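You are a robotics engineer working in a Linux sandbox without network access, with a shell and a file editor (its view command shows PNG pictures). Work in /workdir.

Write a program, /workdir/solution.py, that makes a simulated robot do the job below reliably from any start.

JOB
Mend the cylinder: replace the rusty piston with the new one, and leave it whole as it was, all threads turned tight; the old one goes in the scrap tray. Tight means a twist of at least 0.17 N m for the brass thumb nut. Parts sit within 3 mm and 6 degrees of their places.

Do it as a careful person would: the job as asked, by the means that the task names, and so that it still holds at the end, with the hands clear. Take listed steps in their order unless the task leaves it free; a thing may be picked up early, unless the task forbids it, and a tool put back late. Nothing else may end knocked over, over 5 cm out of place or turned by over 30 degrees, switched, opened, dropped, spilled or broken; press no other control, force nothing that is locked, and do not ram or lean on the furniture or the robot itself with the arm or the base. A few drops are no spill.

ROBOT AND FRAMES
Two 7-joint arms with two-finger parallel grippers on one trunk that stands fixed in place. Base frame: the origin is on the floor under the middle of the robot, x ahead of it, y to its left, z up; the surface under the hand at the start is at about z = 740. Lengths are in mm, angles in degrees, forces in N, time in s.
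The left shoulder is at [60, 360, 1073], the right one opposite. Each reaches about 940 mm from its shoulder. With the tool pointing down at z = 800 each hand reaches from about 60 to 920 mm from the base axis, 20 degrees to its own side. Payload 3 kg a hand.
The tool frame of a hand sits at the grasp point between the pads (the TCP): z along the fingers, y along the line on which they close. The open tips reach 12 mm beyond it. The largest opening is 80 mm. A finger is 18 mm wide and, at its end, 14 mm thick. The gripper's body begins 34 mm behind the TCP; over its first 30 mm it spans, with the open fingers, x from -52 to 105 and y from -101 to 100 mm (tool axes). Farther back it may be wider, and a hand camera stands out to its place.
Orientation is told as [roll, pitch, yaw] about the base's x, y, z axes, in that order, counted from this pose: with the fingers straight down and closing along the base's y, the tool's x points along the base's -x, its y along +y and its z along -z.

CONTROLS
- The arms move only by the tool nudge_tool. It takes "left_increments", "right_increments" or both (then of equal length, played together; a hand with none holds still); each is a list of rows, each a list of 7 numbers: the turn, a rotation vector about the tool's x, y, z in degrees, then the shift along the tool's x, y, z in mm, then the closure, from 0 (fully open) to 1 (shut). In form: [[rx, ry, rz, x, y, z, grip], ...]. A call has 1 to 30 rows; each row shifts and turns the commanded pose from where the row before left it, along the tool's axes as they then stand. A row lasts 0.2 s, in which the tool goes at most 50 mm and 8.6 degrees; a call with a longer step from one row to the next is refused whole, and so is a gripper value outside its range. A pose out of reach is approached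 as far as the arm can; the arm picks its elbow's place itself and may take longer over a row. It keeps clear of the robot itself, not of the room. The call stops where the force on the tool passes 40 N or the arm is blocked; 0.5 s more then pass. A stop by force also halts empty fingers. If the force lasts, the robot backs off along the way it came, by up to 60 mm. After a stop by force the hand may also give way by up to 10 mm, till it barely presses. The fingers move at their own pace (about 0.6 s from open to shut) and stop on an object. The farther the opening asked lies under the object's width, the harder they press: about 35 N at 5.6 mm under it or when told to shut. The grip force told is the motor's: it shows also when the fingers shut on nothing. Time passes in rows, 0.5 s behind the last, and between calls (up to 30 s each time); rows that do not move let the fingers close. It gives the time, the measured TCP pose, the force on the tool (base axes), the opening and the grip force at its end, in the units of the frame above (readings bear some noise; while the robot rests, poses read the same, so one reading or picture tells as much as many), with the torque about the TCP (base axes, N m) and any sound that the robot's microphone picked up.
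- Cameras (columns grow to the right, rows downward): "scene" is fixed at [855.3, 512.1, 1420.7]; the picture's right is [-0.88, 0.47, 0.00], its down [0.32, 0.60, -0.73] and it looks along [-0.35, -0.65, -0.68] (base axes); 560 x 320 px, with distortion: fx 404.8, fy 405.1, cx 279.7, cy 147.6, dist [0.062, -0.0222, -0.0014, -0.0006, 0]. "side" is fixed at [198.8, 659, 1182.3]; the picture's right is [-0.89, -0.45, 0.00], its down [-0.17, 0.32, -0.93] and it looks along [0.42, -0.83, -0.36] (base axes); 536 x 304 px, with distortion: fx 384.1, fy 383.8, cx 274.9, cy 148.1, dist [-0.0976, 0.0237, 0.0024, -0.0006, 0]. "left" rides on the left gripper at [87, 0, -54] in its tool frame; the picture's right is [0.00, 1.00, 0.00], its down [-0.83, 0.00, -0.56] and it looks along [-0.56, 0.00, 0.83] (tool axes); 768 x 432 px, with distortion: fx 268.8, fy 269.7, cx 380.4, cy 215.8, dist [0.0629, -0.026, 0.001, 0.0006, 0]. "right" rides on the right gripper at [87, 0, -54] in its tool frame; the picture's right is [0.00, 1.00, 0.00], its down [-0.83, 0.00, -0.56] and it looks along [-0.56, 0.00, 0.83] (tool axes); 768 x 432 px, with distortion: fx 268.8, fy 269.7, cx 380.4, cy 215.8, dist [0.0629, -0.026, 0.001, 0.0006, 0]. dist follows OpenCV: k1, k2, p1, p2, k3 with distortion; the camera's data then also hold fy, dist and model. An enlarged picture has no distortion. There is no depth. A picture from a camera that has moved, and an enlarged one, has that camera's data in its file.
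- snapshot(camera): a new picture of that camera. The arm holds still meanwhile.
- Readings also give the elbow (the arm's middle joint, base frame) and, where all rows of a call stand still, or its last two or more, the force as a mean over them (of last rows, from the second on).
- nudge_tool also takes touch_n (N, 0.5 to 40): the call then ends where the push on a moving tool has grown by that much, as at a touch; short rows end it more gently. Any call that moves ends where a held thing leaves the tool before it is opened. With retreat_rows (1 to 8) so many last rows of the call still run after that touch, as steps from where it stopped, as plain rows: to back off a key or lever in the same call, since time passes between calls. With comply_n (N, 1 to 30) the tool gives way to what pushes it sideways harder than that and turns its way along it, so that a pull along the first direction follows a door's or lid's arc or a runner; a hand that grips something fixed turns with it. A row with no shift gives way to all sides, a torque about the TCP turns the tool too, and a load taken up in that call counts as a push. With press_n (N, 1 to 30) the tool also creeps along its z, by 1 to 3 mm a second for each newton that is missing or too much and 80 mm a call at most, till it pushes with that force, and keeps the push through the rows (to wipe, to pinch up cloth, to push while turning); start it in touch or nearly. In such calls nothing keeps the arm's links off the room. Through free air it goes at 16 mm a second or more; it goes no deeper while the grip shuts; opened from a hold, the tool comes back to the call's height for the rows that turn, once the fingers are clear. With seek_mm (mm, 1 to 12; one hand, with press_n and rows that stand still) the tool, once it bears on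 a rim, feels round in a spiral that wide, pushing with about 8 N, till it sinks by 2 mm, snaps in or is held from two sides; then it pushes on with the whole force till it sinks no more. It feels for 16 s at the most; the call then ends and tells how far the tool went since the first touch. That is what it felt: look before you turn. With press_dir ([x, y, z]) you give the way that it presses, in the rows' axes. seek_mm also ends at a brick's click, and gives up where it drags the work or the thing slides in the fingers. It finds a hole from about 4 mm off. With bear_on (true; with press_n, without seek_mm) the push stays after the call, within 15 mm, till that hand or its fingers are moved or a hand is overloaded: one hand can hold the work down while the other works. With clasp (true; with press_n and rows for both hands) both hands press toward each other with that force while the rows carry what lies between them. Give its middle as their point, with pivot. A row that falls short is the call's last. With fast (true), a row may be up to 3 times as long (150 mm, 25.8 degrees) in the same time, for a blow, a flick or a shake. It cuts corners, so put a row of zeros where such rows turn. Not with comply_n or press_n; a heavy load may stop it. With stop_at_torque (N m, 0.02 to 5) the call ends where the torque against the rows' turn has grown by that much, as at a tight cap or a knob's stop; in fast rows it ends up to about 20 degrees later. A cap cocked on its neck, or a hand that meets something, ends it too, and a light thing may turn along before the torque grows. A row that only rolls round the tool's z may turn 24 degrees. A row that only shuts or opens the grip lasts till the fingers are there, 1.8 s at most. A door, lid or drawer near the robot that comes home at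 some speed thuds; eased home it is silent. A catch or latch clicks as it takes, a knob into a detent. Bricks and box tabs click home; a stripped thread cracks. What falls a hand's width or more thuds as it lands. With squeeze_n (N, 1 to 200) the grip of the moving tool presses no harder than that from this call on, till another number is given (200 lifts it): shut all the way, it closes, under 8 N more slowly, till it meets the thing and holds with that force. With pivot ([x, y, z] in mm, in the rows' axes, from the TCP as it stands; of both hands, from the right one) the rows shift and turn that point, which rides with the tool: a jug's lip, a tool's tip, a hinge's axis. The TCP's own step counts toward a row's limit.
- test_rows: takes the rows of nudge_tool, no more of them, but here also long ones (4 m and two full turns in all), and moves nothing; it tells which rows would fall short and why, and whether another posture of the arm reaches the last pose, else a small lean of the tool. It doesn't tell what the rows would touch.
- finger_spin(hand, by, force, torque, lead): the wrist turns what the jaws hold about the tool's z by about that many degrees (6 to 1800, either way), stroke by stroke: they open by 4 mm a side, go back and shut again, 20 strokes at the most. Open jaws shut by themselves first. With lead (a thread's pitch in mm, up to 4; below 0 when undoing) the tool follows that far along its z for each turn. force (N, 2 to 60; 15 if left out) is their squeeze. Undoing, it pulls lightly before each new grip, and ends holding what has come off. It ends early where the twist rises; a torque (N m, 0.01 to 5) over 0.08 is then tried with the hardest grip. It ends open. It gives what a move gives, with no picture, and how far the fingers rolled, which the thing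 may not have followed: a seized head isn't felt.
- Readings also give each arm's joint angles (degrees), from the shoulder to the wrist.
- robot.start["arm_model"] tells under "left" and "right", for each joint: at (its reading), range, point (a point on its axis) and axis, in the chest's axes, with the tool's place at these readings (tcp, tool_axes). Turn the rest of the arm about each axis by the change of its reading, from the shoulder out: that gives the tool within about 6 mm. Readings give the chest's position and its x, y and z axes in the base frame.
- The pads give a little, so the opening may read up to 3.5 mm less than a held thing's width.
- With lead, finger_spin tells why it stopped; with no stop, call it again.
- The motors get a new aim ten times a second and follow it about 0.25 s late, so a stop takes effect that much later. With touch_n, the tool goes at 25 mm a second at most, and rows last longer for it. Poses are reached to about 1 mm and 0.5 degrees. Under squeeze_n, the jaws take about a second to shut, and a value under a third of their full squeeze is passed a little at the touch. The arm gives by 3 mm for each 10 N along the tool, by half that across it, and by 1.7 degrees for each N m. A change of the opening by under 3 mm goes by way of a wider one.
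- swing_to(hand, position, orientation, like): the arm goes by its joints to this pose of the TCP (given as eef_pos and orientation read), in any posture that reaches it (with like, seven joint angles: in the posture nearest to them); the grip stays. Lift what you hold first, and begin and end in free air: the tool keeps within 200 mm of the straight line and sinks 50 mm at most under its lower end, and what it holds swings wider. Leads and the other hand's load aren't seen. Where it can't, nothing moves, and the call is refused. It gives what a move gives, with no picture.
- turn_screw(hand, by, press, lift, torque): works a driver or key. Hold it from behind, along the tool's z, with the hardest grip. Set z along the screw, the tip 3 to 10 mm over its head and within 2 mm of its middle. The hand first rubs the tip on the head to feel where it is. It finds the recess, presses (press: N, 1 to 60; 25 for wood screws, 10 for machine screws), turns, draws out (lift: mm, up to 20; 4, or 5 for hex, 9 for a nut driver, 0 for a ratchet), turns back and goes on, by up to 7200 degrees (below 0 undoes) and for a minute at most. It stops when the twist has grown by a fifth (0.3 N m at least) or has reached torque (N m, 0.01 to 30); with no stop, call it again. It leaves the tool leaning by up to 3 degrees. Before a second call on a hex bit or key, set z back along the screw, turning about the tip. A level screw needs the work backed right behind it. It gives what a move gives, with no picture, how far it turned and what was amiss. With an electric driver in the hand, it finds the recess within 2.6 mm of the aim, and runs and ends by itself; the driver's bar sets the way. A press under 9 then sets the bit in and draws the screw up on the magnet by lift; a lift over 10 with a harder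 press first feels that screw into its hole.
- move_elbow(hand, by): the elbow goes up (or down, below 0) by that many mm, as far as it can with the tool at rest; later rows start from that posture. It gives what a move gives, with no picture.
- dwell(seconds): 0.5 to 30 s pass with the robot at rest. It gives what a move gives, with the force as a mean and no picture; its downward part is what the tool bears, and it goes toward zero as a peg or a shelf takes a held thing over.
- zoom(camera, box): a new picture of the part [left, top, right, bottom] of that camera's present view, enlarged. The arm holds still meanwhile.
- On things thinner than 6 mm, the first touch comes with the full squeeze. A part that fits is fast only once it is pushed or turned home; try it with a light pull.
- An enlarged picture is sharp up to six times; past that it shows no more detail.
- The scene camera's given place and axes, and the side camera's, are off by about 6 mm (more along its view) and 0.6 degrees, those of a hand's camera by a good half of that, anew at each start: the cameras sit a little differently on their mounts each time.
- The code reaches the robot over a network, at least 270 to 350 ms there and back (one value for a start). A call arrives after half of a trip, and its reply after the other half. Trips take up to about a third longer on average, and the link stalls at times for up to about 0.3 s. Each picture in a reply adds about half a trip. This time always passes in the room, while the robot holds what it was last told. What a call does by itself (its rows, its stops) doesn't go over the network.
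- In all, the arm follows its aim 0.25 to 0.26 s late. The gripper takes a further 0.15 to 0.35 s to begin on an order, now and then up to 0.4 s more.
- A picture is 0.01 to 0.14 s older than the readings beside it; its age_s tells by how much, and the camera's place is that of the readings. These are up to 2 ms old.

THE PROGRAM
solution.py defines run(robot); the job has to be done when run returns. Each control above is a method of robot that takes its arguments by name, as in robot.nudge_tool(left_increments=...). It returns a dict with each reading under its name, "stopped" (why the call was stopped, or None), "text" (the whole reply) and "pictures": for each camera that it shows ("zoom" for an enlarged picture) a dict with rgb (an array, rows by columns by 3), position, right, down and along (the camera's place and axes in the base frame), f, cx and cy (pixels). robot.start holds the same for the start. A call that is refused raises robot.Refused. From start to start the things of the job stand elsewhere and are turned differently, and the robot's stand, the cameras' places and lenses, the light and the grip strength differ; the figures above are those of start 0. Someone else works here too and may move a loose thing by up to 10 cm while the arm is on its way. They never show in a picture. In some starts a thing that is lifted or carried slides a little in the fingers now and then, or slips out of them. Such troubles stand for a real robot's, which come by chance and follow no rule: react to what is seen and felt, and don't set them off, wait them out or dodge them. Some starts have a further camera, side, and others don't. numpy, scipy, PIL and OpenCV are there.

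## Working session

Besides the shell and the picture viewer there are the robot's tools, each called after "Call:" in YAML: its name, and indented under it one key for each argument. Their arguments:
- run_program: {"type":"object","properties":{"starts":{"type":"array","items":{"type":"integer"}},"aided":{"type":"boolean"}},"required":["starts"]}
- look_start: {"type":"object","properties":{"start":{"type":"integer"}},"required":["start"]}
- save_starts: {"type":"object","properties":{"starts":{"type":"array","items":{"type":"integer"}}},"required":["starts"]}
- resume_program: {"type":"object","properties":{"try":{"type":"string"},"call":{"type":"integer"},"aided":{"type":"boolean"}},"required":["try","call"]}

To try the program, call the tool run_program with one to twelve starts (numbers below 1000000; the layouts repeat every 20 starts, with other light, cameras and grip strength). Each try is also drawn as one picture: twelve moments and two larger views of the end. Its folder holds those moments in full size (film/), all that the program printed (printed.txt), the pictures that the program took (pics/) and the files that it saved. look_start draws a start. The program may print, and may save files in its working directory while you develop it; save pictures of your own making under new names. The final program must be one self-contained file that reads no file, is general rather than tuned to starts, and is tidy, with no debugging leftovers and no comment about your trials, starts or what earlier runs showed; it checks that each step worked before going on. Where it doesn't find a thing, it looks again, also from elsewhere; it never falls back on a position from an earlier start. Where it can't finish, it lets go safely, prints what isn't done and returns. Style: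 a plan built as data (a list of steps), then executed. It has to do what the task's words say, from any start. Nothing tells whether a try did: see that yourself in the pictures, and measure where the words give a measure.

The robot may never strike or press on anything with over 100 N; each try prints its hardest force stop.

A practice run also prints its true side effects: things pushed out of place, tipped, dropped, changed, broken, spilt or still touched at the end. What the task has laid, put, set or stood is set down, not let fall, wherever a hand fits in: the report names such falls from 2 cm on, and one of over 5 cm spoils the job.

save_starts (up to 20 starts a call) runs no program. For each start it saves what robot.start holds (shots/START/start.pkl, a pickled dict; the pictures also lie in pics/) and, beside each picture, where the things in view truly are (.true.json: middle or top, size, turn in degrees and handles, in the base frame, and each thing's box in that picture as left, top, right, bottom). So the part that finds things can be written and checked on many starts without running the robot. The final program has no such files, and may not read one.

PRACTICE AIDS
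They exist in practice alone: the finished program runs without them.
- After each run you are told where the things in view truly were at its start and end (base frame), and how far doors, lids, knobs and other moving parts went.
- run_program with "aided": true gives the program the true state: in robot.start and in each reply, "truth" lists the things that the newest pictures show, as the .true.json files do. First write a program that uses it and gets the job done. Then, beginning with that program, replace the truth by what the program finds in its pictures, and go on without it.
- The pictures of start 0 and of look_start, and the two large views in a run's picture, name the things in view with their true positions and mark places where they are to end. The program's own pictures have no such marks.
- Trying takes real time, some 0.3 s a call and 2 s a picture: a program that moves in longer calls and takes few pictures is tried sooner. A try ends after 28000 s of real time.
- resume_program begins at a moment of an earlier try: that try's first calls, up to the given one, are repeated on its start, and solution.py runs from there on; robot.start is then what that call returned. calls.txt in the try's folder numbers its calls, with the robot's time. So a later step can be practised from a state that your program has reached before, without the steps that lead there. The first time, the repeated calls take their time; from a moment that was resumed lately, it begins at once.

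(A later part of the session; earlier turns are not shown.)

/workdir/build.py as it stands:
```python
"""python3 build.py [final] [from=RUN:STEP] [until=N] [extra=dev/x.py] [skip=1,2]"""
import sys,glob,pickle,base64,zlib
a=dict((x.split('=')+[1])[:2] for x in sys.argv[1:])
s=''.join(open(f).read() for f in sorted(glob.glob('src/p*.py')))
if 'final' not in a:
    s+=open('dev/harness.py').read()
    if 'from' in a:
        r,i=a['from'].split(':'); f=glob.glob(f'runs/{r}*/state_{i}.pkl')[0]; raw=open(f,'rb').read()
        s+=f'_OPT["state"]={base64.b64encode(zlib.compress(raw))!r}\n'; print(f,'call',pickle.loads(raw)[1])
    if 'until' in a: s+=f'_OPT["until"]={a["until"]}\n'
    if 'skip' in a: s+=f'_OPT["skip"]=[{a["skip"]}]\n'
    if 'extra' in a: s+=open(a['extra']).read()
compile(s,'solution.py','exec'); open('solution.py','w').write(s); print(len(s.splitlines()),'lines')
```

```bash
cd /workdir && awk '/^SKEW/{f=1} f' runs/044_start315/log.txt | grep -v "zoom\|snapshot\|fit_\|candidates" | sed 's/ J\[.*E\[[^]]*\]//' | cut -c1-230 | head -75
```

```text
SKEW -1
Setback while trying to fit the new piston: the hands cannot pass on the new piston.
Setback while trying to fit the new piston: the left hand cannot bring the new piston to the mat.
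Setback while trying to fit the new piston: the left hand cannot bring the new piston to the mat.
  #194 t434.1 l n12 {'touch_n': 4.0} p[713.9, 167.3, 768.1] o[13.4, -14.7, -5.4] F[0.3, 0.1, 0.4] Tz0.0 op38.5 STOP stopped in row 5 (left hand): TOUCH
  #195 t435.9 l n1  p[713.1, 168.0, 768.0] o[13.4, -14.7, -5.3] F[-0.21, 0.05, 0.02] Tz-0.01 op58.2
Setback while trying to fit the new piston: the left hand cannot bring the new piston to the mat.
  #196 t438.3 l n8  p[712.3, 169.3, 925.5] o[13.4, -14.7, -5.4] F[0.2, -0.7, -0.3] Tz0.02 op58.2
  #197 t440.9 l n9  p[423.7, 104.9, 1011.7] o[0.1, -0.5, -34.2] F[1.1, -0.2, 1.2] Tz0.03 op58.2
     TRUTH new piston (750.0, 165.0, 777.0) 63 14.0
     take_in: first nut [ 440. -109.  752.]; second nut [580. 211. 752.]; cover [ 440. -210.  752.]; scrap tray [ 588. -232.  752.]; new piston [710. 170. 755.]? 
  #199 t443.9 l n8  p[599.4, 120.2, 1008.6] o[0.1, 0.3, 23.8] F[-0.1, 0.9, -0.3] Tz0.0 op58.2
  #201 t447.5 l n11  p[637.9, 274.4, 1009.8] o[-0.2, 0.1, -56.5] F[0.0, 0.3, 0.2] Tz0.04 op58.2
  #203 t451.3 l n12  p[678.2, 141.4, 909.1] o[0.1, -0.2, 34.2] F[0.2, -1.7, 0.0] Tz0.0 op58.2
  #205 t453.9 l n7  p[667.0, 185.3, 911.6] o[-0.2, 0.0, -16.5] F[-0.1, -0.2, 0.0] Tz-0.02 op58.2
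  #207 t456.6 l n7  p[692.9, 220.3, 908.6] o[0.1, 0.2, -65.9] F[0.4, 0.2, 1.0] Tz0.03 op58.2
     measure: blue n3 [708.03 171.48 758.21] yaw -10.18 tilt 65.1 axis [ 0.89 -0.16  0.42] (1.3s)
     settle: new piston fitted False proud 0.0 [708.03 171.48 758.21] yaw -10.18 tilt 65.1 
     pick: new piston -> cylinder: left [714.6 170.3 767.7] tyaw -10.2 lean 9.9 hold (0, 0, 8.5) short 6.0 exact False grip turn [ 0. 75.  0.] (2.1s)
  #209 t464.3 l n16  p[715.0, 171.5, 822.3] o[-0.2, -10.0, -10.0] F[-0.2, 0.2, 0.5] Tz-0.04 op58.2
  #211 t467.4 l n9 {'touch_n': 6.0} p[714.6, 170.1, 782.4] o[-0.1, -10.0, -10.0] F[0.3, -0.2, -0.1] Tz-0.02 op58.2
  #212 t468.8 l n3 {'touch_n': 6.0} p[713.0, 173.5, 768.0] o[0.2, -9.6, -10.1] F[-0.6, -0.1, -0.3] Tz0.02 op58.2
  #213 t469.8 l n1 {'touch_n': 6.0} p[713.0, 171.9, 768.2] o[-0.1, -10.0, -10.6] F[-0.4, 0.8, 0.0] Tz0.03 op58.2
  #214 t471.7 l n1 {'squeeze_n': 200.0} p[713.0, 172.3, 768.2] o[-0.1, -10.0, -10.6] F[-0.08, 0.16, -0.09] Tz0.0 op38.0
  #215 t473.3 l n3 {'touch_n': 9.0} p[711.6, 172.0, 776.8] o[-0.1, -9.9, -10.6] F[0.3, 0.1, -0.7] Tz-0.02 op38.0
  #216 t478.8 l n18  p[500.5, 49.4, 1184.1] o[0.2, 0.3, -89.6] F[0.4, -0.7, -2.0] Tz-0.03 op38.0
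  #217 t479.8 r n1  p[351.3, -481.9, 1098.7] o[0.0, 0.2, 0.2] F[-0.1, 0.0, -0.06] Tz0.0 op33.3
  #218 t484.4 r n18  p[499.3, -317.6, 1230.6] o[-0.2, -37.6, 90.2] F[-0.4, -0.6, -0.1] Tz-0.01 op33.3
  #219 t487.7 l n13  p[496.3, -108.6, 1050.0] o[-0.1, -37.7, -90.0] F[-0.2, 0.1, -0.9] Tz0.02 op38.0
  #220 t489.7 r n5  p[498.7, -180.0, 1130.9] o[0.5, -37.1, 89.6] F[0.0, -0.1, 0.2] Tz0.02 op33.3
  #221 t491.9 r n7 {'touch_n': 6.0} p[496.3, -158.8, 1107.1] o[0.1, -37.5, 89.9] F[0.5, -0.1, -0.2] Tz-0.02 op33.3
  #222 t493.2 r n3 {'touch_n': 6.0} p[497.5, -151.3, 1094.5] o[0.1, -37.5, 89.9] F[0.4, -0.4, 0.6] Tz-0.01 op33.3
  #223 t494.3 r n1 {'touch_n': 6.0} p[496.1, -151.5, 1096.4] o[-0.4, -37.1, 90.1] F[0.0, 0.1, -0.1] Tz0.01 op33.3
  #224 t495.9 r n1 {'squeeze_n': 200.0} p[496.2, -151.6, 1096.3] o[-0.3, -37.1, 90.1] F[0.09, 0.03, 0.18] Tz0.06 op11.4
  #225 t497.3 l n1  p[496.2, -108.3, 1050.1] o[0.0, -37.7, -90.2] F[-0.12, -0.03, -0.2] Tz-0.01 op57.6
  #226 t498.3 l n1  p[496.2, -108.3, 1049.9] o[0.0, -37.7, -90.2] F[0.16, -0.06, -0.01] Tz0.0 op57.6
  #227 t502.1 l n14  p[503.5, 52.1, 1185.2] o[0.3, 0.1, -89.9] F[0.6, 0.1, -0.8] Tz0.01 op57.6
  #228 t505.7 r n14  p[499.2, -315.3, 1229.7] o[0.0, 0.0, 90.1] F[-0.4, 0.4, -1.5] Tz-0.01 op11.5
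  #229 t509.8 l n16  p[348.8, 480.8, 1096.6] o[-0.1, 0.4, -0.2] F[0.3, 0.0, -0.7] Tz-0.02 op57.6
  #230 t516.7 r n30  p[478.5, 209.1, 876.1] o[0.1, 0.1, 89.9] F[-0.1, 0.4, -1.0] Tz0.0 op11.5
     carry: [480. 210. 752.] yaw 90.00 tilt 0.0 
  #231 t519.8 r n11 {'touch_n': 4.0} p[481.0, 211.5, 833.4] o[0.1, 0.1, 89.9] F[-0.6, -0.3, -1.2] Tz0.01 op11.5
  #232 t522.4 r n19 {'touch_n': 3.0} p[480.8, 210.3, 824.7] o[0.2, 0.1, 89.8] F[0.3, 0.1, 0.3] Tz0.02 op11.5 STOP stopped in row 9 (right hand): TOUCH
  #233 t523.6 r n1  p[480.3, 210.9, 824.6] o[0.2, 0.1, 89.8] F[0.12, 0.09, -0.03] Tz-0.03 op34.5
  #234 t525.0 r n3  p[479.0, 208.7, 879.0] o[0.0, -0.1, 89.9] F[0.5, -0.1, -0.7] Tz-0.01 op34.5
  #235 t527.8 r n10  p[432.0, -41.3, 1008.1] o[0.1, -0.1, 40.6] F[-0.3, 0.2, 0.4] Tz-0.05 op34.5
     TRUTH new piston (481.0, 207.0, 799.0) 0 -79.0
     take_in: first nut [ 440. -109.  752.]; second nut [580. 211. 752.]; cover [ 440. -210.  752.]; scrap tray [ 586. -234.  752.]; rusty piston [ 588. -233.  756.]; new piston [481. 210. 753.]? 
  #237 t530.6 r n7  p[357.5, 180.9, 1011.0] o[-0.4, -0.2, 13.4] F[0.5, 0.0, 0.4] Tz0.01 op34.5
  #239 t534.1 r n11  p[491.6, 86.4, 1011.0] o[0.4, -0.5, 94.0] F[-0.6, 0.8, 0.6] Tz-0.01 op34.5
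  #241 t537.8 r n12  p[431.4, 202.7, 906.7] o[-0.1, -0.2, 3.2] F[0.1, 0.3, -0.6] Tz-0.02 op34.5
  #243 t540.8 r n9  p[447.3, 168.9, 910.8] o[-0.2, 0.3, 53.8] F[0.2, 0.5, -0.7] Tz0.01 op34.5
  #245 t543.5 r n7  p[491.9, 157.6, 909.9] o[0.0, 0.0, 103.5] F[1.0, 0.7, 0.9] Tz0.0 op34.5
     measure: blue n3 [480.87 207.51 753.21] yaw 0.00 tilt 0.0 axis [0. 0. 1.] 
     settle: new piston fitted False proud 0.0 [480.87 207.51 752.  ] yaw 101.34 tilt 0.0 
     pick: new piston -> cylinder: right [480.87 207.51 824.  ] tyaw 116.3 lean 0.0 hold (0, 0, 72.0) short 0.0 exact True grip turn [0. 0. 0.] 
  #247 t545.5 r n4  p[482.3, 208.9, 879.4] o[-0.3, 0.0, 116.2] F[-0.1, -0.3, 0.8] Tz0.0 op34.5
  #249 t548.6 r n9 {'touch_n': 6.0} p[479.9, 206.8, 838.7] o[0.2, 0.1, 116.1] F[0.2, -0.5, 1.3] Tz0.01 op34.5
  #250 t550.0 r n3 {'touch_n': 6.0} p[480.1, 208.2, 824.6] o[0.0, -0.4, 116.5] F[-0.1, 0.2, -0.6] Tz-0.01 op34.5
  #251 t551.4 r n1 {'squeeze_n': 200.0} p[480.1, 208.2, 824.5] o[0.0, -0.4, 116.5] F[-0.14, -0.12, 0.16] Tz-0.01 op11.5
  #252 t552.8 r n3 {'touch_n': 9.0} p[480.9, 207.9, 833.2] o[0.1, -0.4, 116.5] F[-0.1, -0.2, -2.0] Tz-0.02 op11.5
     TRUTH new piston (481.0, 208.0, 808.0) 0 -79.0
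     see_grip: [ 0.37 -0.19 72.17] vs grip [ 0.76  0.   72.5 ] turn [-0.   -0.29 -0.  ] 
  #254 t555.5 r n13  p[498.0, 154.3, 947.0] o[-0.3, -0.4, 116.5] F[0.4, -0.2, 1.5] Tz0.01 op0.1 STOP stopped in row 8 (right hand): the held thing left the tool
Setback while trying to fit the new piston: the new piston slipped out of the fingers.
  #255 t556.7 r n1  p[496.7, 155.7, 946.5] o[-0.2, -0.4, 116.5] F[0.08, -0.21, 0.0] Tz0.02 op10.1
  #256 t559.5 r n10  p[432.5, -43.8, 1009.6] o[0.1, -0.1, 40.1] F[-0.6, 0.1, -0.3] Tz-0.03 op10.1
     TRUTH new piston (481.0, 207.0, 799.0) 0 -75.0
     take_in: first nut [ 440. -109.  752.]; second nut [580. 211. 752.]; cover [ 440. -210.  752.]; scrap tray [ 586. -234.  752.]; rusty piston [ 588. -233.  756.] 
  #258 t562.2 r n6  p[372.8, 136.8, 1008.3] o[-0.3, -0.1, 9.9] F[0.2, 0.4, 0.7] Tz0.0 op10.1
  #260 t565.5 r n10  p[498.1, 27.4, 1009.7] o[0.1, 0.1, 89.7] F[-0.5, 0.2, 0.9] Tz-0.01 op10.1
  #262 t569.0 r n11  p[429.5, 205.2, 913.6] o[0.1, 0.0, 3.2] F[-0.2, 0.3, -0.4] Tz0.03 op10.1
  #264 t571.6 r n7  p[450.8, 166.4, 908.8] o[0.1, -0.4, 53.6] F[0.2, -0.3, -0.2] Tz0.0 op10.1
  #266 t574.3 r n7  p[493.6, 157.8, 911.8] o[0.2, 0.2, 103.7] F[-0.4, 0.2, 0.7] Tz-0.01 op10.1
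     measure: blue n3 [481.41 207.62 752.8 ] yaw 0.00 tilt 0.0 axis [0. 0. 1.] 
```

```bash
cd /workdir && for s in 299 335; do echo == $s; awk '/^SKEW/{f=1} f' runs/044_start$s/log.txt | grep -B9 "missed the" | sed 's/ J\[.*E\[[^]]*\]//' | cut -c1-170; done; echo; grep -B2 "in the way" runs/044_start335/log.txt | sed 's/ J\[.*E\[[^]]*\]//' | cut -c1-190
```

```text
== 299
  #164 t398.6 l n1  p[460.1, 33.8, 1093.9] o[-1.1, -43.6, -89.5] F[-0.27, -0.04, -0.03] Tz-0.01 op57.9
  #165 t402.5 l n15  p[459.4, 213.0, 1219.1] o[0.3, -0.3, -89.8] F[-0.3, 0.3, -0.3] Tz-0.02 op57.9
  #166 t406.4 r n15  p[460.8, -186.5, 1172.9] o[-0.1, 0.1, 90.3] F[-0.4, 0.1, -1.2] Tz-0.01 op37.9
  #167 t410.1 l n14  p[350.3, 479.6, 1101.1] o[0.2, 0.2, -0.2] F[0.9, 0.3, -0.3] Tz0.02 op57.9
  #168 t412.9 r n9  p[660.0, -43.0, 1011.4] o[-0.3, -0.4, 119.8] F[0.2, 0.3, -0.8] Tz0.0 op37.9
  #169 t419.8 r n30 {'touch_n': 4.0} p[660.0, -42.7, 921.5] o[-0.3, -0.4, 119.8] F[-0.5, 0.7, -0.7] Tz0.01 op37.9
  #170 t426.6 r n30 {'touch_n': 4.0} p[660.2, -42.1, 831.4] o[-0.3, -0.4, 119.8] F[-0.5, 0.3, -0.4] Tz0.0 op37.9
  #171 t431.7 r n30 {'touch_n': 4.0} p[659.5, -42.0, 774.1] o[-0.3, -0.4, 119.8] F[0.8, -0.2, -0.1] Tz-0.01 op37.9 STOP stopped in row 21 (right hand): TOUCH
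  #172 t433.0 r n1  p[659.5, -42.0, 774.0] o[-0.3, -0.4, 119.8] F[0.45, 0.35, -0.03] Tz0.01 op57.9
Setback while trying to fit the new piston: the left hand missed the new piston.
== 335
  #198 t477.3 r n1  p[540.7, -142.0, 1086.2] o[47.7, -11.5, 10.4] F[-0.03, -0.85, -0.5] Tz-0.01 op57.8
  #199 t481.6 r n17  p[541.4, -330.3, 1200.3] o[0.1, 0.0, 14.8] F[0.5, 0.3, -0.4] Tz0.04 op58.4
  #200 t485.7 l n16  p[540.4, 97.4, 1162.0] o[0.0, 0.3, -90.4] F[-0.4, -0.2, -1.6] Tz0.03 op38.0
  #201 t488.6 r n10  p[350.6, -477.5, 1097.7] o[0.2, 0.2, 0.2] F[-0.4, -0.5, -0.4] Tz0.0 op58.4
  #202 t491.2 l n8  p[654.0, -71.3, 1013.1] o[0.4, 0.4, -150.0] F[0.1, 0.2, -1.2] Tz-0.01 op38.0
  #203 t498.0 l n30 {'touch_n': 4.0} p[653.7, -72.4, 921.9] o[0.2, 0.4, -150.0] F[0.4, 0.2, -1.0] Tz0.01 op38.0
  #204 t504.9 l n30 {'touch_n': 4.0} p[653.6, -73.3, 831.3] o[0.2, 0.4, -150.0] F[0.2, 0.8, -0.7] Tz0.0 op38.0
  #205 t509.7 l n30 {'touch_n': 4.0} p[653.7, -73.3, 778.4] o[0.3, 0.4, -150.0] F[0.6, -0.1, 0.2] Tz0.02 op38.0 STOP stopped in row 20 (left hand): TOUCH
  #206 t511.1 l n1  p[653.7, -73.3, 778.4] o[0.2, 0.4, -150.0] F[-0.29, 0.12, -0.02] Tz0.02 op58.2
Setback while trying to fit the new piston: the right hand missed the new piston.

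  #175 t421.7 l n16  p[540.9, 97.9, 1161.1] o[-0.2, 0.0, -89.7] F[-0.7, -0.3, -2.1] Tz-0.02 op38.1
  #176 t424.7 r n10  p[348.5, -477.6, 1098.7] o[-0.1, 0.3, -0.1] F[0.8, -0.4, 0.8] Tz0.07 op58.4
Setback while trying to fit the new piston: something is in the way of the right hand.
--
  #186 t451.9 l n16  p[540.7, 99.0, 1160.5] o[-0.2, 0.4, -90.1] F[0.9, 0.4, -0.9] Tz-0.02 op38.0
  #187 t454.8 r n10  p[350.5, -479.9, 1101.3] o[0.0, -0.2, 0.2] F[-0.1, 0.0, -0.2] Tz0.0 op58.3
Setback while trying to fit the new piston: something is in the way of the right hand.
```

```bash
cd /workdir && grep -n "STOP" runs/044_start315/log.txt | grep -v "TOUCH\|torque grew" | sed 's/ J\[.*E\[[^]]*\]//' | cut -c1-330; echo; n=$(grep -n "STOP" runs/044_start315/log.txt | grep -v "TOUCH\|torque grew\|left the tool" | head -1 | cut -d: -f1); sed -n "$((n-16)),$((n+12))p" runs/044_start315/log.txt | sed 's/ J\[.*E\[[^]]*\]//' | cut -c1-250
```

```text
177:  #105 t256.3 l n4 {'touch_n': 9.0} p[519.4, 81.6, 881.8] o[0.0, 0.0, 68.3] F[0.0, -0.3, -0.8] Tz0.01 op0.0 STOP stopped in row 4 (left hand): the force on the tool passed its limit at 40 N (the readings are from after the stop)
415:  #254 t555.5 r n13  p[498.0, 154.3, 947.0] o[-0.3, -0.4, 116.5] F[0.4, -0.2, 1.5] Tz0.01 op0.1 STOP stopped in row 8 (right hand): the held thing left the tool

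     turn: -290.0  proud 3.22 twist 0.03 
  #94 t220.8 l n15  p[520.2, 83.0, 867.6] o[-0.1, 0.3, 138.5] F[-0.3, 0.5, 0.5] Tz0.02 op33.2
  #95 t224.8 l n14 {'squeeze_n': 25.0} p[519.9, 82.2, 868.2] o[0.0, 0.0, 68.7] F[-0.4, 0.2, -0.5] Tz0.01 op24.1
     turn: -290.2  proud 4.02 twist 0.01 
  #96 t228.8 l n15  p[520.0, 82.2, 866.8] o[0.2, -0.2, 139.1] F[0.6, -0.9, 0.7] Tz-0.01 op33.2
  #97 t233.2 l n14 {'squeeze_n': 25.0} p[519.8, 81.8, 868.1] o[0.0, 0.0, 69.3] F[-4.1, -1.5, 2.2] Tz-0.04 op23.7
     turn: -290.2  proud 4.83 twist -0.04 
  #98 t237.4 l n15  p[521.1, 83.6, 867.4] o[0.0, 0.0, 138.9] F[1.2, -0.4, -0.3] Tz0.03 op32.8
  #99 t238.4 l n1 {'touch_n': 6.0} p[520.7, 81.7, 868.5] o[0.0, 0.0, 139.3] F[0.3, 0.0, -0.4] Tz0.01 op32.8
  #100 t239.4 l n1 {'touch_n': 6.0} p[519.5, 82.2, 867.5] o[0.0, 0.0, 138.8] F[-0.5, -0.2, -0.1] Tz-0.01 op32.8
  #101 t243.7 l n14 {'squeeze_n': 25.0} p[520.1, 82.4, 868.4] o[-0.1, 0.1, 68.2] F[-0.2, 1.1, 3.7] Tz0.01 op24.5
     turn: -289.4  proud 5.63 twist 0.01 
  #102 t247.9 l n15  p[520.3, 81.9, 867.9] o[0.0, 0.2, 139.3] F[0.0, -0.2, 0.4] Tz0.0 op33.4
  #103 t252.9 l n18 {'squeeze_n': 25.0} p[519.1, 81.7, 870.2] o[0.0, 0.0, 68.3] F[2.28, -0.7, -0.44] Tz-0.01 op23.7
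     turn: -289.0  proud 6.08 twist -0.01 
  #104 t254.4 l n4 {'squeeze_n': 200.0} p[519.2, 81.8, 871.3] o[0.0, 0.0, 68.3] F[0.2, 0.04, -0.32] Tz0.0 op23.8
  #105 t256.3 l n4 {'touch_n': 9.0} p[519.4, 81.6, 881.8] o[0.0, 0.0, 68.3] F[0.0, -0.3, -0.8] Tz0.01 op0.0 STOP stopped in row 4 (left hand): the force on the tool passed its limit at 40 N (the readings are from after the stop)
Setback while trying to take off the second nut: the second nut slipped out of the fingers.
  #106 t257.7 l n1  p[519.3, 81.6, 881.9] o[0.0, 0.0, 68.3] F[-0.05, -0.27, 0.21] Tz0.0 op9.9
  #107 t259.0 l n2  p[519.9, 82.1, 908.9] o[0.0, 0.0, 68.3] F[0.5, 0.5, -0.8] Tz0.01 op9.9
  #108 t261.4 l n8  p[393.6, 62.6, 1012.7] o[0.1, -0.1, 8.6] F[0.0, -1.3, -0.2] Tz0.02 op9.9
  #109 snapshot {'camera': 'left'}
     TRUTH demonstration cylinder (528.0, 39.0, 805.0) 0 -78.0
     TRUTH cylinder cover (528.0, 38.0, 841.0) 0 -78.0
     TRUTH brass thumb nut (520.0, 82.0, 861.0) 0 53.0
     TRUTH rusty piston (528.0, 39.0, 833.0) 0 -78.0
     candidates: second nut  
  #110 t264.6 l n10  p[478.2, 198.7, 1007.6] o[0.1, -0.1, -71.3] F[0.6, -0.2, 1.0] Tz0.02 op9.9
  #111 snapshot {'camera': 'left'}
```

```bash
cd /workdir && sed -n '1,137p;211,260p' src/p1.py
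```

```text
"""Mend the demonstration cylinder: swap its rusty piston for the new one.

The hand cameras are calibrated on the thumb nuts, every part is looked at
just before it is gripped or fitted, and every step checks its own result.
Lengths are in mm, angles in degrees; a pose is a 4 x 4 matrix in the base frame.
"""
from dataclasses import dataclass, replace
from itertools import permutations, product

import cv2
import numpy as np
from scipy.ndimage import map_coordinates
from scipy.optimize import least_squares
from scipy.spatial import KDTree
from scipy.spatial.transform import Rotation


class Setback(Exception):
    """A step did not work out and may be tried again."""


# ---------------------------------------------------------------- geometry

def frame(shift=(0, 0, 0), turn=(0, 0, 0)):
    """The pose with this position and this rotation vector."""
    pose = np.eye(4)
    pose[:3, :3] = cv2.Rodrigues(np.radians(np.array(turn, float)))[0]
    pose[:3, 3] = shift
    return pose


def upright(position, yaw=0.0):
    return frame(position, (0, 0, yaw))


def raised(pose, by):
    return frame((0, 0, by)) @ pose


def inverse(pose):
    return np.linalg.inv(pose)


def apply(pose, points):
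    return np.asarray(points, float) @ pose[:3, :3].T + pose[:3, 3]


def along_axes(pose, vector):
    """The parts of a vector along the x, y and z of a pose, or of many at once."""
    return np.einsum("...i,...ij->j...", vector, pose[..., :3, :3])


def unit(vectors):
    return vectors / np.linalg.norm(vectors, axis=-1, keepdims=True)


def turn_of(pose):
    return np.degrees(Rotation.from_matrix(pose[:3, :3]).as_rotvec())


def yaw_of(pose):
    return np.degrees(np.arctan2(pose[..., 1, 0] - pose[..., 0, 1], pose[..., 0, 0] + pose[..., 1, 1]))


def heading_of(pose):
    """The bearing of the x axis; unlike the yaw it also makes sense upside down."""
    return np.degrees(np.arctan2(pose[1, 0], pose[0, 0]))


def tilt_of(pose):
    return np.degrees(np.arccos(np.clip(pose[..., 2, 2], -1, 1)))


def flipped(pose, about):
    """The pose turned over, about a line along its x that lies this far up its z."""
    return pose @ frame((0, 0, 2 * about), (180, 0, 0))


def apart(one, other):
    return np.linalg.norm(one[:3, 3] - other[:3, 3])


def turned(one, other):
    return np.linalg.norm(turn_of(inverse(one) @ other))


def nearest_angle(angle, to, period=360.0):
    return angle + period * np.round((to - angle) / period)


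FINGERS_DOWN = np.diag([-1.0, 1.0, -1.0, 1.0])
TURNS = np.array([frame(turn=(0, 0, yaw)) for yaw in range(0, 360, 15)])


def tool_pose(position, yaw, lean=0.0):
    """The tool pointing down; a positive lean swings the fingers away from the camera."""
    return upright(position, yaw) @ frame(turn=(0, -lean, 0)) @ FINGERS_DOWN


def tool_yaw(tool):
    return yaw_of(tool @ FINGERS_DOWN)


def lean_of(tool):
    return 180 - tilt_of(tool)


def withdrawn(tool, by):
    return tool @ frame((0, 0, -by))


COMPASS = np.array([[np.cos(a), np.sin(a)] for a in np.radians(np.arange(0, 360, 5))])


def lathe(*profile, every=1):
    """Points on a round body with these (radius, height) circles."""
    ring = COMPASS[::every]
    return np.concatenate([np.c_[r * ring, np.full(len(ring), z)] for r, z in profile])


def slab(half_x, half_y, heights, corner=0.0):
    """Points on a box with rounded upright edges."""
    ring = np.sign(COMPASS + 1e-9) * [half_x - corner, half_y - corner] + corner * COMPASS
    return np.concatenate([np.c_[ring, np.full(len(ring), z)] for z in heights])


def lattice(low, high, spacing=9.0):
    """Points all through the box between two corners."""
    return np.array(list(product(*(np.linspace(a, b, int(np.ceil((b - a) / spacing)) + 1) for a, b in zip(low, high)))))


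def sheet(half_x, half_y, height):
    return lattice((-half_x, -half_y, height), (half_x, half_y, height))


# ---------------------------------------------------------------- the things of the job

RUSTY_PISTON = Kind("rust", lathe(*PISTON_HEAD, (6.0, 80.0)), lathe(*PISTON_HEAD, (0.0, 79.0)), *PISTON_BODY)

TRAY = Kind("red", np.r_[slab(*TRAY_HALF - 3, (0,), 10), slab(*TRAY_HALF, (30,), 10)], lathe((5.0, 15.0)),
            np.r_[sheet(*TRAY_HALF, TRAY_FLOOR), [p for p in sheet(*TRAY_HALF, 30) if (abs(p[:2]) == TRAY_HALF).any()]],
            is_round=False)


@dataclass(eq=False)
class Thing:
    name: str
    kind: Kind
    seat: np.ndarray = None     # its place in the cylinder's frame
    entry: float = 0.0          # how far over that place it first meets the cylinder
    fitted: bool = False        # whether it is on the cylinder
    proud: float = 0.0          # how far over its place it then sits
    pose: np.ndarray = None     # where it was last seen while loose
    sure: bool = False          # whether that pose was measured from close by


@dataclass(eq=False)
class Load:
    """One way to have a thing in the fingers."""
    thing: Thing
    hold: Hold
    grip: np.ndarray            # the thing's pose in the tool's frame
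    exact: bool = False         # whether that is known well enough to fit the thing
    seen: np.ndarray = None     # the same pose as the camera last made it out
```

```bash
cd /workdir && cat src/p2.py
```

```text
# ---------------------------------------------------------------- pictures

MAT_COLOUR = np.array([0.67, 1.0, 0.97])


@dataclass
class Patch:
    """A connected area of one colour, in undistorted picture coordinates at unit distance."""
    edge: np.ndarray
    middle: np.ndarray
    area: float


def middle_and_area(outline):
    """Of an outline given in thousandths."""
    moments = cv2.moments(outline)
    area = max(moments["m00"], 1e-9)
    return np.array([moments["m10"], moments["m01"]]) / area / 1000, area / 1e6


def white_balance(picture, otherwise):
    """The gains that give the mat its own colour in this camera."""
    pixels = picture["rgb"].reshape(-1, 3).astype(float)
    r, g, b = pixels.T
    on_mat = (g - r > 0.1 * (g + r + 10)) & (abs(b - g) < 0.15 * (b + g + 10)) & (g > 30)
    if on_mat.mean() < 0.05:
        return otherwise
    seen = np.median(pixels[on_mat], axis=0)
    return MAT_COLOUR * seen[1] / seen


def camera_pose(picture):
    pose = frame(picture["position"])
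    axes = np.array([picture["right"], picture["down"], picture["along"]]).T
    pose[:3, :3] = Rotation.from_matrix(axes).as_matrix()
    return pose


class Lens:
    def __init__(self, picture):
        self.focal = np.array([picture["f"], picture.get("fy", picture["f"])], float)
        self.centre = np.array([picture["cx"], picture["cy"]], float)
        self.bend = np.array(picture.get("dist", np.zeros(5)), float)
        self.size = np.array(picture["rgb"].shape[1::-1])

    def pixels(self, points):
        """Where points, given in the camera's frame, show; far outside if they do not."""
        x, y = (points[..., i] / np.maximum(points[..., 2], 1e-3) for i in (0, 1))
        k1, k2, p1, p2, k3 = self.bend
        shrink = np.minimum(1.0, 2.0 / np.maximum(np.hypot(x, y), 1e-9))
        x, y = x * shrink, y * shrink
        rr = x * x + y * y
        radial = 1 + rr * (k1 + rr * (k2 + rr * k3))
        bent = np.stack([x * radial + 2 * p1 * x * y + p2 * (rr + 2 * x * x),
                         y * radial + 2 * p2 * x * y + p1 * (rr + 2 * y * y)], axis=-1)
        return bent / shrink[..., None] * self.focal + self.centre

    def rays(self, pixels):
        bent = (np.asarray(pixels, float) - self.centre) / self.focal
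        return cv2.undistortPoints(bent.reshape(-1, 1, 2), np.eye(3), self.bend).reshape(-1, 2)


class View:
    """A picture, reduced to two colour contrasts, with the pose of its camera."""

    def __init__(self, picture, gains, correction=np.eye(4)):
        self.lens = Lens(picture)
        self.given = camera_pose(picture)
        self.pose = self.given @ correction
        r, g, b = cv2.split(cv2.GaussianBlur((picture["rgb"] * gains).astype(np.float32), (0, 0), 0.7))
        self.warm = (r - g) / (r + g + 10)
        self.yellow = (g - b) / (g + b + 10)
        self.light = g

    def mask(self, colour, but=()):
        """Where a colour shows, outside the outlines of the point sets `but`."""
        warm, yellow = self.warm, self.yellow
        glare = (self.light > 200) & (warm < 0.04)
        mask = {
            "mat": lambda: (warm < -0.11) & (abs(yellow) < 0.1),
            "metal": lambda: (abs(warm + 0.01) < 0.07) & (abs(yellow) < 0.1),
            "wood": lambda: (warm > 0.03) & (yellow > 0.09),
            "brass": lambda: (yellow > np.where(glare, 0.17, 0.31)) & (abs(warm - 0.05) < 0.17),
            "blue": lambda: (yellow < -0.13) & (warm < -0.08),
            "red": lambda: warm > 0.33,
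            "rust": lambda: (warm > 0.04) & (warm < 0.36) & (yellow > 0.04) & (yellow < 0.3) & (yellow < 1.4 * warm),
        }[colour]().astype(np.uint8)
        for points in but:
            pixels = self.lens.pixels(apply(inverse(self.pose), points))
            cv2.fillConvexPoly(mask, cv2.convexHull(np.clip(pixels, -1e4, 1e4).round().astype(np.int32)), 0)
        return mask

    def sample(self, image, points, outside=np.nan):
        """The values of an image of this view at points in the room."""
        pixels = self.lens.pixels(apply(inverse(self.pose), points))
        return map_coordinates(image.astype(np.float32), [pixels[..., 1], pixels[..., 0]], order=1, cval=outside)

    def at_height(self, ray, height):
        direction = self.pose[:3, :3] @ [*ray, 1.0]
        return self.pose[:3, 3] + direction * (height - self.pose[2, 3]) / min(direction[2], -1e-3)

    def flattened(self, points):
        """Points in the room as undistorted picture coordinates."""
        local = apply(inverse(self.pose), points)
        return local[:, :2] / np.maximum(local[:, 2:], 1e-3)

    def patches(self, colour, near, but=()):
        """The patches of a colour; gaps and specks of 2 mm at the point `near` are smoothed away."""
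        scale = self.lens.focal[0] / max(apply(inverse(self.pose), near)[2], 60.0)
        brush = cv2.getStructuringElement(cv2.MORPH_ELLIPSE, (2 * int(1.2 * scale + 0.5) + 1,) * 2)
        mask = cv2.morphologyEx(cv2.morphologyEx(self.mask(colour, but), cv2.MORPH_CLOSE, brush), cv2.MORPH_OPEN, brush)
        found = []
        for contour in cv2.findContours(mask, cv2.RETR_EXTERNAL, cv2.CHAIN_APPROX_NONE)[0]:
            if len(contour) < 12:
                continue
            hull = cv2.convexHull(contour)
            points = contour[::max(1, len(contour) // 150), 0].astype(float)
            inside = np.all((points > 1) & (points < self.lens.size - 2), axis=1)
            outer = np.array([cv2.pointPolygonTest(hull, tuple(p), True) < 1 + 0.4 * scale for p in points])
            if (inside & outer).sum() < 8:
                continue
            points = points[inside & outer]
            outward = points - hull[:, 0].mean(0)
            points += 0.5 * outward / np.maximum(np.linalg.norm(outward, axis=1, keepdims=True), 1)
            outline = self.lens.rays(hull[:, 0]).astype(np.float32) * 1000
            found.append(Patch(self.lens.rays(points), *middle_and_area(outline)))
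        return found

    def silhouette(self, points):
        """The outline of points in the room, in thousandths of undistorted picture coordinates."""
        return cv2.convexHull(self.flattened(points).astype(np.float32) * 1000)

    def match(self, patch, kind, pose):
        """How many mm a patch lies from where a thing would show, and what share of its area it has."""
        middle, area = middle_and_area(self.silhouette(apply(pose, kind.hull)))
        depth = apply(inverse(self.pose) @ pose, kind.middle)[2]
        return np.linalg.norm(patch.middle - middle) * abs(depth), patch.area / area

    def patch_of(self, kind, pose, within, but=()):
        """The patch that shows a thing expected at this pose, or None."""
        matches = [(*self.match(patch, kind, pose), patch)
                   for patch in self.patches(kind.colour, apply(pose, kind.middle), but)]
        matches = [(distance, patch) for distance, share, patch in matches if distance < within and 0.4 < share < 2.2]
        return min(matches, key=lambda match: match[0])[1] if matches else None

    def sightings(self, kind, but):
        """Poses of all that could be this kind of thing standing on the mat, with their patches."""
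        found = [(upright(self.at_height(patch.middle, MAT_LEVEL + kind.middle[2]) - kind.middle), patch)
                 for patch in self.patches(kind.colour, self.at_height((0, 0), MAT_LEVEL), but)]
        return [(pose, patch) for pose, patch in found if 0.45 < self.match(patch, kind, pose)[1] < 2.0]


def outline_miss(camera, edge, kind, pose):
    """By what angle, in radians, each ray of a patch's edge misses the outline of a thing."""
    def beyond(points):
        local = apply(inverse(camera) @ pose, points)
        flat = local[:, :2] / np.maximum(local[:, 2:], 1.0)
        corners = flat[cv2.convexHull(flat.astype(np.float32), returnPoints=False)[:, 0]]
        normals = (np.roll(corners, -1, axis=0) - corners) @ [[0, -1], [1, 0]]
        normals /= np.linalg.norm(normals, axis=1, keepdims=True) + 1e-12
        return (edge @ normals.T - (corners * normals).sum(1)).max(1)
    return np.maximum(beyond(kind.hull), 0) + np.minimum(beyond(kind.core), 0)


def solve(misses, patches, spread, tolerance):
    """The values near zero that fit most misses to this tolerance, and the typical miss that is left.

    Errors along an edge hang together, so a patch counts as eight measurements.
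    """
    def descend(start, scale):
        def residuals(values):
            miss = misses(values * spread)
            softened = np.sign(miss) * scale * np.sqrt(np.log1p((miss / scale) ** 2))
            return np.r_[softened * np.sqrt(8 * patches / len(miss)) / tolerance, values]
        return least_squares(residuals, start, ftol=1e-3, xtol=1e-4, max_nfev=25)

    zero = np.zeros(len(spread))
    rough = descend(zero, 30 * tolerance).x
    best = min(descend(zero, tolerance), descend(rough, tolerance), key=lambda fit: fit.cost)
    return best.x * spread, np.percentile(abs(misses(best.x * spread)), 70)


def fit_outline(kind, seen, guess, spread, tolerance=0.3, axes=None):
    """Fit a pose to (view, patch) pairs; gives it and the typical miss in mm.

    `spread` says how far it may stray from the guess: three shifts and three turns
    in the frame `axes`, else in the thing's own about its middle; 0 holds one fast.
    """
    spread = np.array(spread, float)
    axes = guess @ frame(kind.middle) if axes is None else axes
    within = inverse(axes) @ guess
    ranges = [apart(view.pose, guess @ frame(kind.middle)) for view, _ in seen]

    def pose_at(values):
        change = np.zeros(6)
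        change[spread > 0] = values
        return axes @ frame(change[:3], change[3:]) @ within

    def misses(values):
        return np.concatenate([distance * outline_miss(view.pose, patch.edge, kind, pose_at(values))
                               for (view, patch), distance in zip(seen, ranges)])

    values, miss = solve(misses, len(seen), spread[spread > 0], tolerance)
    return pose_at(values), miss


def enclosing(kind, view, patch, guess):
    """The upright pose near a guess whose outline takes in a patch that may be partly hidden, or None."""
    pose, _ = fit_outline(kind, [(view, patch)], guess, (50, 50, 0, 0, 0, 90), 1.0)
    spill = apart(view.pose, pose) * np.percentile(outline_miss(view.pose, patch.edge, kind, pose), 90)
    return pose if spill < 4 else None


def fit_cameras(seen, cylinder):
    """Fit the cameras' mounting errors and the cylinder's pose to (camera, view, patch, nut) sightings."""
    cameras = sorted({camera for camera, *_ in seen})

    def unpack(values):
        corrections = {camera: frame(v[:3], v[3:]) for camera, v in zip(cameras, values[3:].reshape(-1, 6))}
        return corrections, cylinder @ upright((*values[:2], 0), values[2])

    def misses(values):
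        corrections, pose = unpack(values)
        return np.concatenate([apart(view.given, cylinder @ nut.seat)
                               * outline_miss(view.given @ corrections[camera], patch.edge[::3], NUT, pose @ nut.seat)
                               for camera, view, patch, nut in seen])

    values, miss = solve(misses, len(seen), np.array([15, 15, 3] + [4, 4, 4, 0.4, 0.4, 0.4] * len(cameras)), 0.2)
    return (*unpack(values), miss)


def crossing(seen):
    """The point nearest to the rays through the middles of (view, patch) pairs."""
    matrix, vector = np.zeros((3, 3)), np.zeros(3)
    for view, patch in seen:
        ray = view.pose[:3, :3] @ [*patch.middle, 1.0]
        across = np.eye(3) - np.outer(ray, ray) / (ray @ ray)
        matrix, vector = matrix + across, vector + across @ view.pose[:3, 3]
    return np.linalg.solve(matrix, vector)


def search_plate(view, plate, xs, ys, yaws=range(0, 180, 4), but=()):
    """The likeliest pose of a bare metal rectangle on the mat, from a grid of poses; None if there is none."""
    half_x, half_y, top = plate
    cell = xs[1] - xs[0]
    points = np.stack(np.meshgrid(xs, ys, [MAT_LEVEL + top], indexing="ij"), axis=-1)[:, :, 0]
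    mat, metal = (view.sample(view.mask(colour, but), points, 0.0) for colour in ("mat", "metal"))
    count = int((np.hypot(half_x, half_y) + 12) / cell)
    u, v = np.meshgrid(*[np.arange(-count, count + 1) * cell] * 2, indexing="ij")
    best = (None, 0.5)
    for yaw in yaws:
        c, s = np.cos(np.radians(yaw)), np.sin(np.radians(yaw))
        out = np.maximum(abs(c * u + s * v) - half_x, abs(c * v - s * u) - half_y)
        rings = (out < 0) & (out > -10), (out > 0) & (out < 10)
        inner, outer = ((ring / ring.sum()).astype(np.float32) for ring in rings)
        score = (cv2.filter2D(metal - mat, -1, inner, borderType=cv2.BORDER_CONSTANT)
                 + cv2.filter2D(mat - metal, -1, outer, borderType=cv2.BORDER_CONSTANT)) / 2
        i, j = np.unravel_index(score.argmax(), score.shape)
        if score[i, j] > best[1]:
            best = (upright((xs[i], ys[j], MAT_LEVEL), yaw), score[i, j])
    return best[0]


def plate_edges(plate, spacing):
    """Spots along the four edges of a rectangle, and the outward direction at each."""
    edges = np.array([np.roll([(sign * plate[axis], along), (sign, 0)], axis, axis=1)
                      for axis in (0, 1) for sign in (-1, 1)
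                      for along in np.arange(5 - plate[1 - axis], plate[1 - axis] - 4, spacing)])
    return edges[:, 0], edges[:, 1]


def fit_plate(view, plate, guess, screen=None):
    """Fit an upright pose to the edges where a metal rectangle meets the mat; None if too few show.

    Edges behind or right beside the outline of the points `screen` do not count.
    """
    (spots, normals), top = plate_edges(plate, 2.0), plate[2]
    if screen is not None:
        outline = view.silhouette(screen)
        rays = view.flattened(apply(guess, np.c_[spots, np.full(len(spots), top)]))
        shown = [cv2.pointPolygonTest(outline, tuple(1000 * ray), True) < -35 for ray in rays]
        spots, normals = spots[shown], normals[shown]
    slopes = np.c_[normals, np.radians(spots[:, 0] * normals[:, 1] - spots[:, 1] * normals[:, 0]), np.ones(len(spots))]
    pose = guess
    for span in (9.0, 5.0, 3.5):
        lines = spots[:, None] + normals[:, None] * np.linspace(-span, span, 41)[:, None]
        warm = view.sample(view.warm, apply(pose, np.dstack([lines, np.full(lines.shape[:2], top)])))
        inner, outer = warm[:, :5].mean(1), warm[:, -5:].mean(1)
        clear = np.isfinite(warm).all(1) & (abs(inner + 0.01) < 0.065) & (outer < -0.12)
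        if clear.sum() < 20:
            return None
        share = (warm[clear] - outer[clear, None]) / (inner - outer)[clear, None]
        edge = span * (2 * np.clip((share - 0.3) / 0.4, 0, 1).mean(1) - 1)
        fit = least_squares(lambda v: np.r_[slopes[clear] @ v - edge, 3 * (v[3] - 0.3)], np.zeros(4),
                            loss="cauchy", f_scale=span / 12)
        pose = pose @ upright((*fit.x[:2], 0), fit.x[2])
    agreeing = abs(normals[clear][abs(fit.fun[:-1]) < 0.6]).sum(0)
    return pose if agreeing.min() >= 10 and agreeing.sum() >= 0.3 * len(spots) else None


def lying(middle, kind, yaw, tilt):
    """The pose of a thing whose middle is at a point and whose axis tilts toward a bearing."""
    return upright(middle, yaw) @ frame(turn=(0, tilt, 0)) @ frame(-kind.middle)


def with_level_y(pose, kind):
    """The same pose of a round thing, turned about its axis until its y axis is level."""
    return lying(apply(pose, kind.middle), kind, np.degrees(np.arctan2(pose[1, 2], pose[0, 2])), tilt_of(pose))


def measure(kind, seen):
    """The pose of a thing that shows in several close views, however it lies; None if it is something else."""
    middle, whole = crossing(seen), replace(kind, core=kind.hull) if kind.colour == "brass" else kind
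    pose, miss = fit_outline(whole, seen, lying(middle, kind, 0, 0), (20, 20, 20, 0, 0, 0))
    if miss > 0.5:
        pose, miss = min((fit_outline(whole, seen, lying(middle, kind, yaw, tilt), (20, 20, 20, 60, 60, 0))
                          for yaw in range(0, 360, 60) for tilt in (30, 80)), key=lambda fit: fit[1])
    if miss > 1.5:
        return None
    views = [view for view, _ in seen]
    if kind is NEW_PISTON:
        pose = max(pose, flipped(pose, kind.middle[2]), key=lambda pose: rod_shows(views, pose))
    if kind is NUT:
        pose = max(pose, flipped(pose, kind.holds[0].centre[2]), key=lambda pose: bore_shows(views, pose))
    if kind is not COVER:
        return with_level_y(pose, kind)
    if apply(inverse(pose), np.mean([view.pose[:3, 3] for view in views], axis=0))[2] < kind.middle[2]:
        pose = flipped(pose, kind.middle[2])
    poses = pose @ np.array([frame(turn=(0, 0, turn)) for turn in range(0, 180, 2)])
    return fit_cover(views, poses[edge_contrast(views, poses, 2.0).argmax()], (0.5, 0.5, 0.7, 8, 8, 4))


def rod_shows(views, pose):
    """How well the views bear out a piston's rod at this pose."""
    rod = apply(pose, [(0, 0, z) for z in range(30, 90, 4)])
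    return (rod[:, 2].min() > TABLE_LEVEL) + np.mean([view.sample(view.mask("metal"), rod, 0.0) for view in views])


def bore_shows(views, pose):
    """How much darker than the face round it a nut's bore is at this pose, at the end that each view has."""
    def contrast(view):
        end = NUT_RIM[0][1] * (apply(inverse(pose), view.pose[:3, 3])[2] > 0)
        bore, face = (view.sample(view.light, apply(pose, lathe((radius, end))), 0.0).mean() for radius in (2.2, 5.2))
        return (face - bore) / (face + bore + 1)
    return sum(map(contrast, views))


def edge_contrast(views, poses, gap):
    """For each of several poses of the cover, how well the edges of the face in sight stand out across this gap."""
    spots, normals = plate_edges(COVER_PLATE, 4.0)
    total = 0.0
    for view in views:
        face = COVER_PLATE[2] if apply(inverse(poses[0]), view.pose[:3, 3])[2] > 0 else COVER_UNDERSIDE
        pairs = [np.c_[spots + side * gap * normals, np.tile((face, 1.0), (len(spots), 1))] for side in (-1, 1)]
        points = np.einsum("pij,snj->spni", poses[:, :3], pairs)
        for image, most in ((view.warm, 0.12), (view.light, 25.0)):
            inner, outer = view.sample(image, points)
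            total += np.minimum(np.nan_to_num(abs(inner - outer)) / most, 1).mean(1)
    return total


def cover_shows(views, pose, gap):
    return edge_contrast(views, pose[None], gap)[0] > 0.9 * len(views)


def fit_cover(views, guess, spread):
    """The pose that best fits the edges of the cover's plate, by ever narrower rounds of guesses; None if none does."""
    def pose_at(values):
        return guess @ frame(COVER.middle + values[:3], values[3:]) @ frame(-COVER.middle)

    chance, mean = np.random.default_rng(0), np.zeros(6)
    for gap in np.geomspace(3.5, 1.0, 12):
        guesses = chance.normal(mean, spread, (800, 6))
        best = guesses[np.argsort(-edge_contrast(views, np.array([pose_at(values) for values in guesses]), gap))[:30]]
        mean, spread = best.mean(0), 1.4 * best.std(0)
    return pose_at(mean) if cover_shows(views, pose_at(mean), 1.5) else None
```

```bash
cd /workdir && python3 build.py final && python3 -m py_compile solution.py && (python3 -m pyflakes solution.py 2>/dev/null; true) && cp solution.py final_045.py && rm -rf src_045 && cp -r src src_045 && md5sum solution.py && diff final_040.py solution.py | grep -c '^[<>]'; grep -n "open(\|pickle\|truth\|_log\|import os\|import sys" solution.py; ls runs | sed 's/.*start//' | sort -n | uniq | tr '\n' ' ' | tail -c 300
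```

```text
1897 lines
e37a2d12103fd44c58a4313183cf2ce4  solution.py
30
143 144 145 146 147 148 149 150 151 155 159 160 161 172 173 174 175 176 177 178 179 184 188 200 202 203 205 206 207 209 210 211 213 220 222 223 225 226 227 228 229 230 231 232 233 240 241 242 243 244 245 246 247 248 249 250 251 252 253 254 255 256 257 258 259 261 266 269 275 295 299 315 319 335 339 
```

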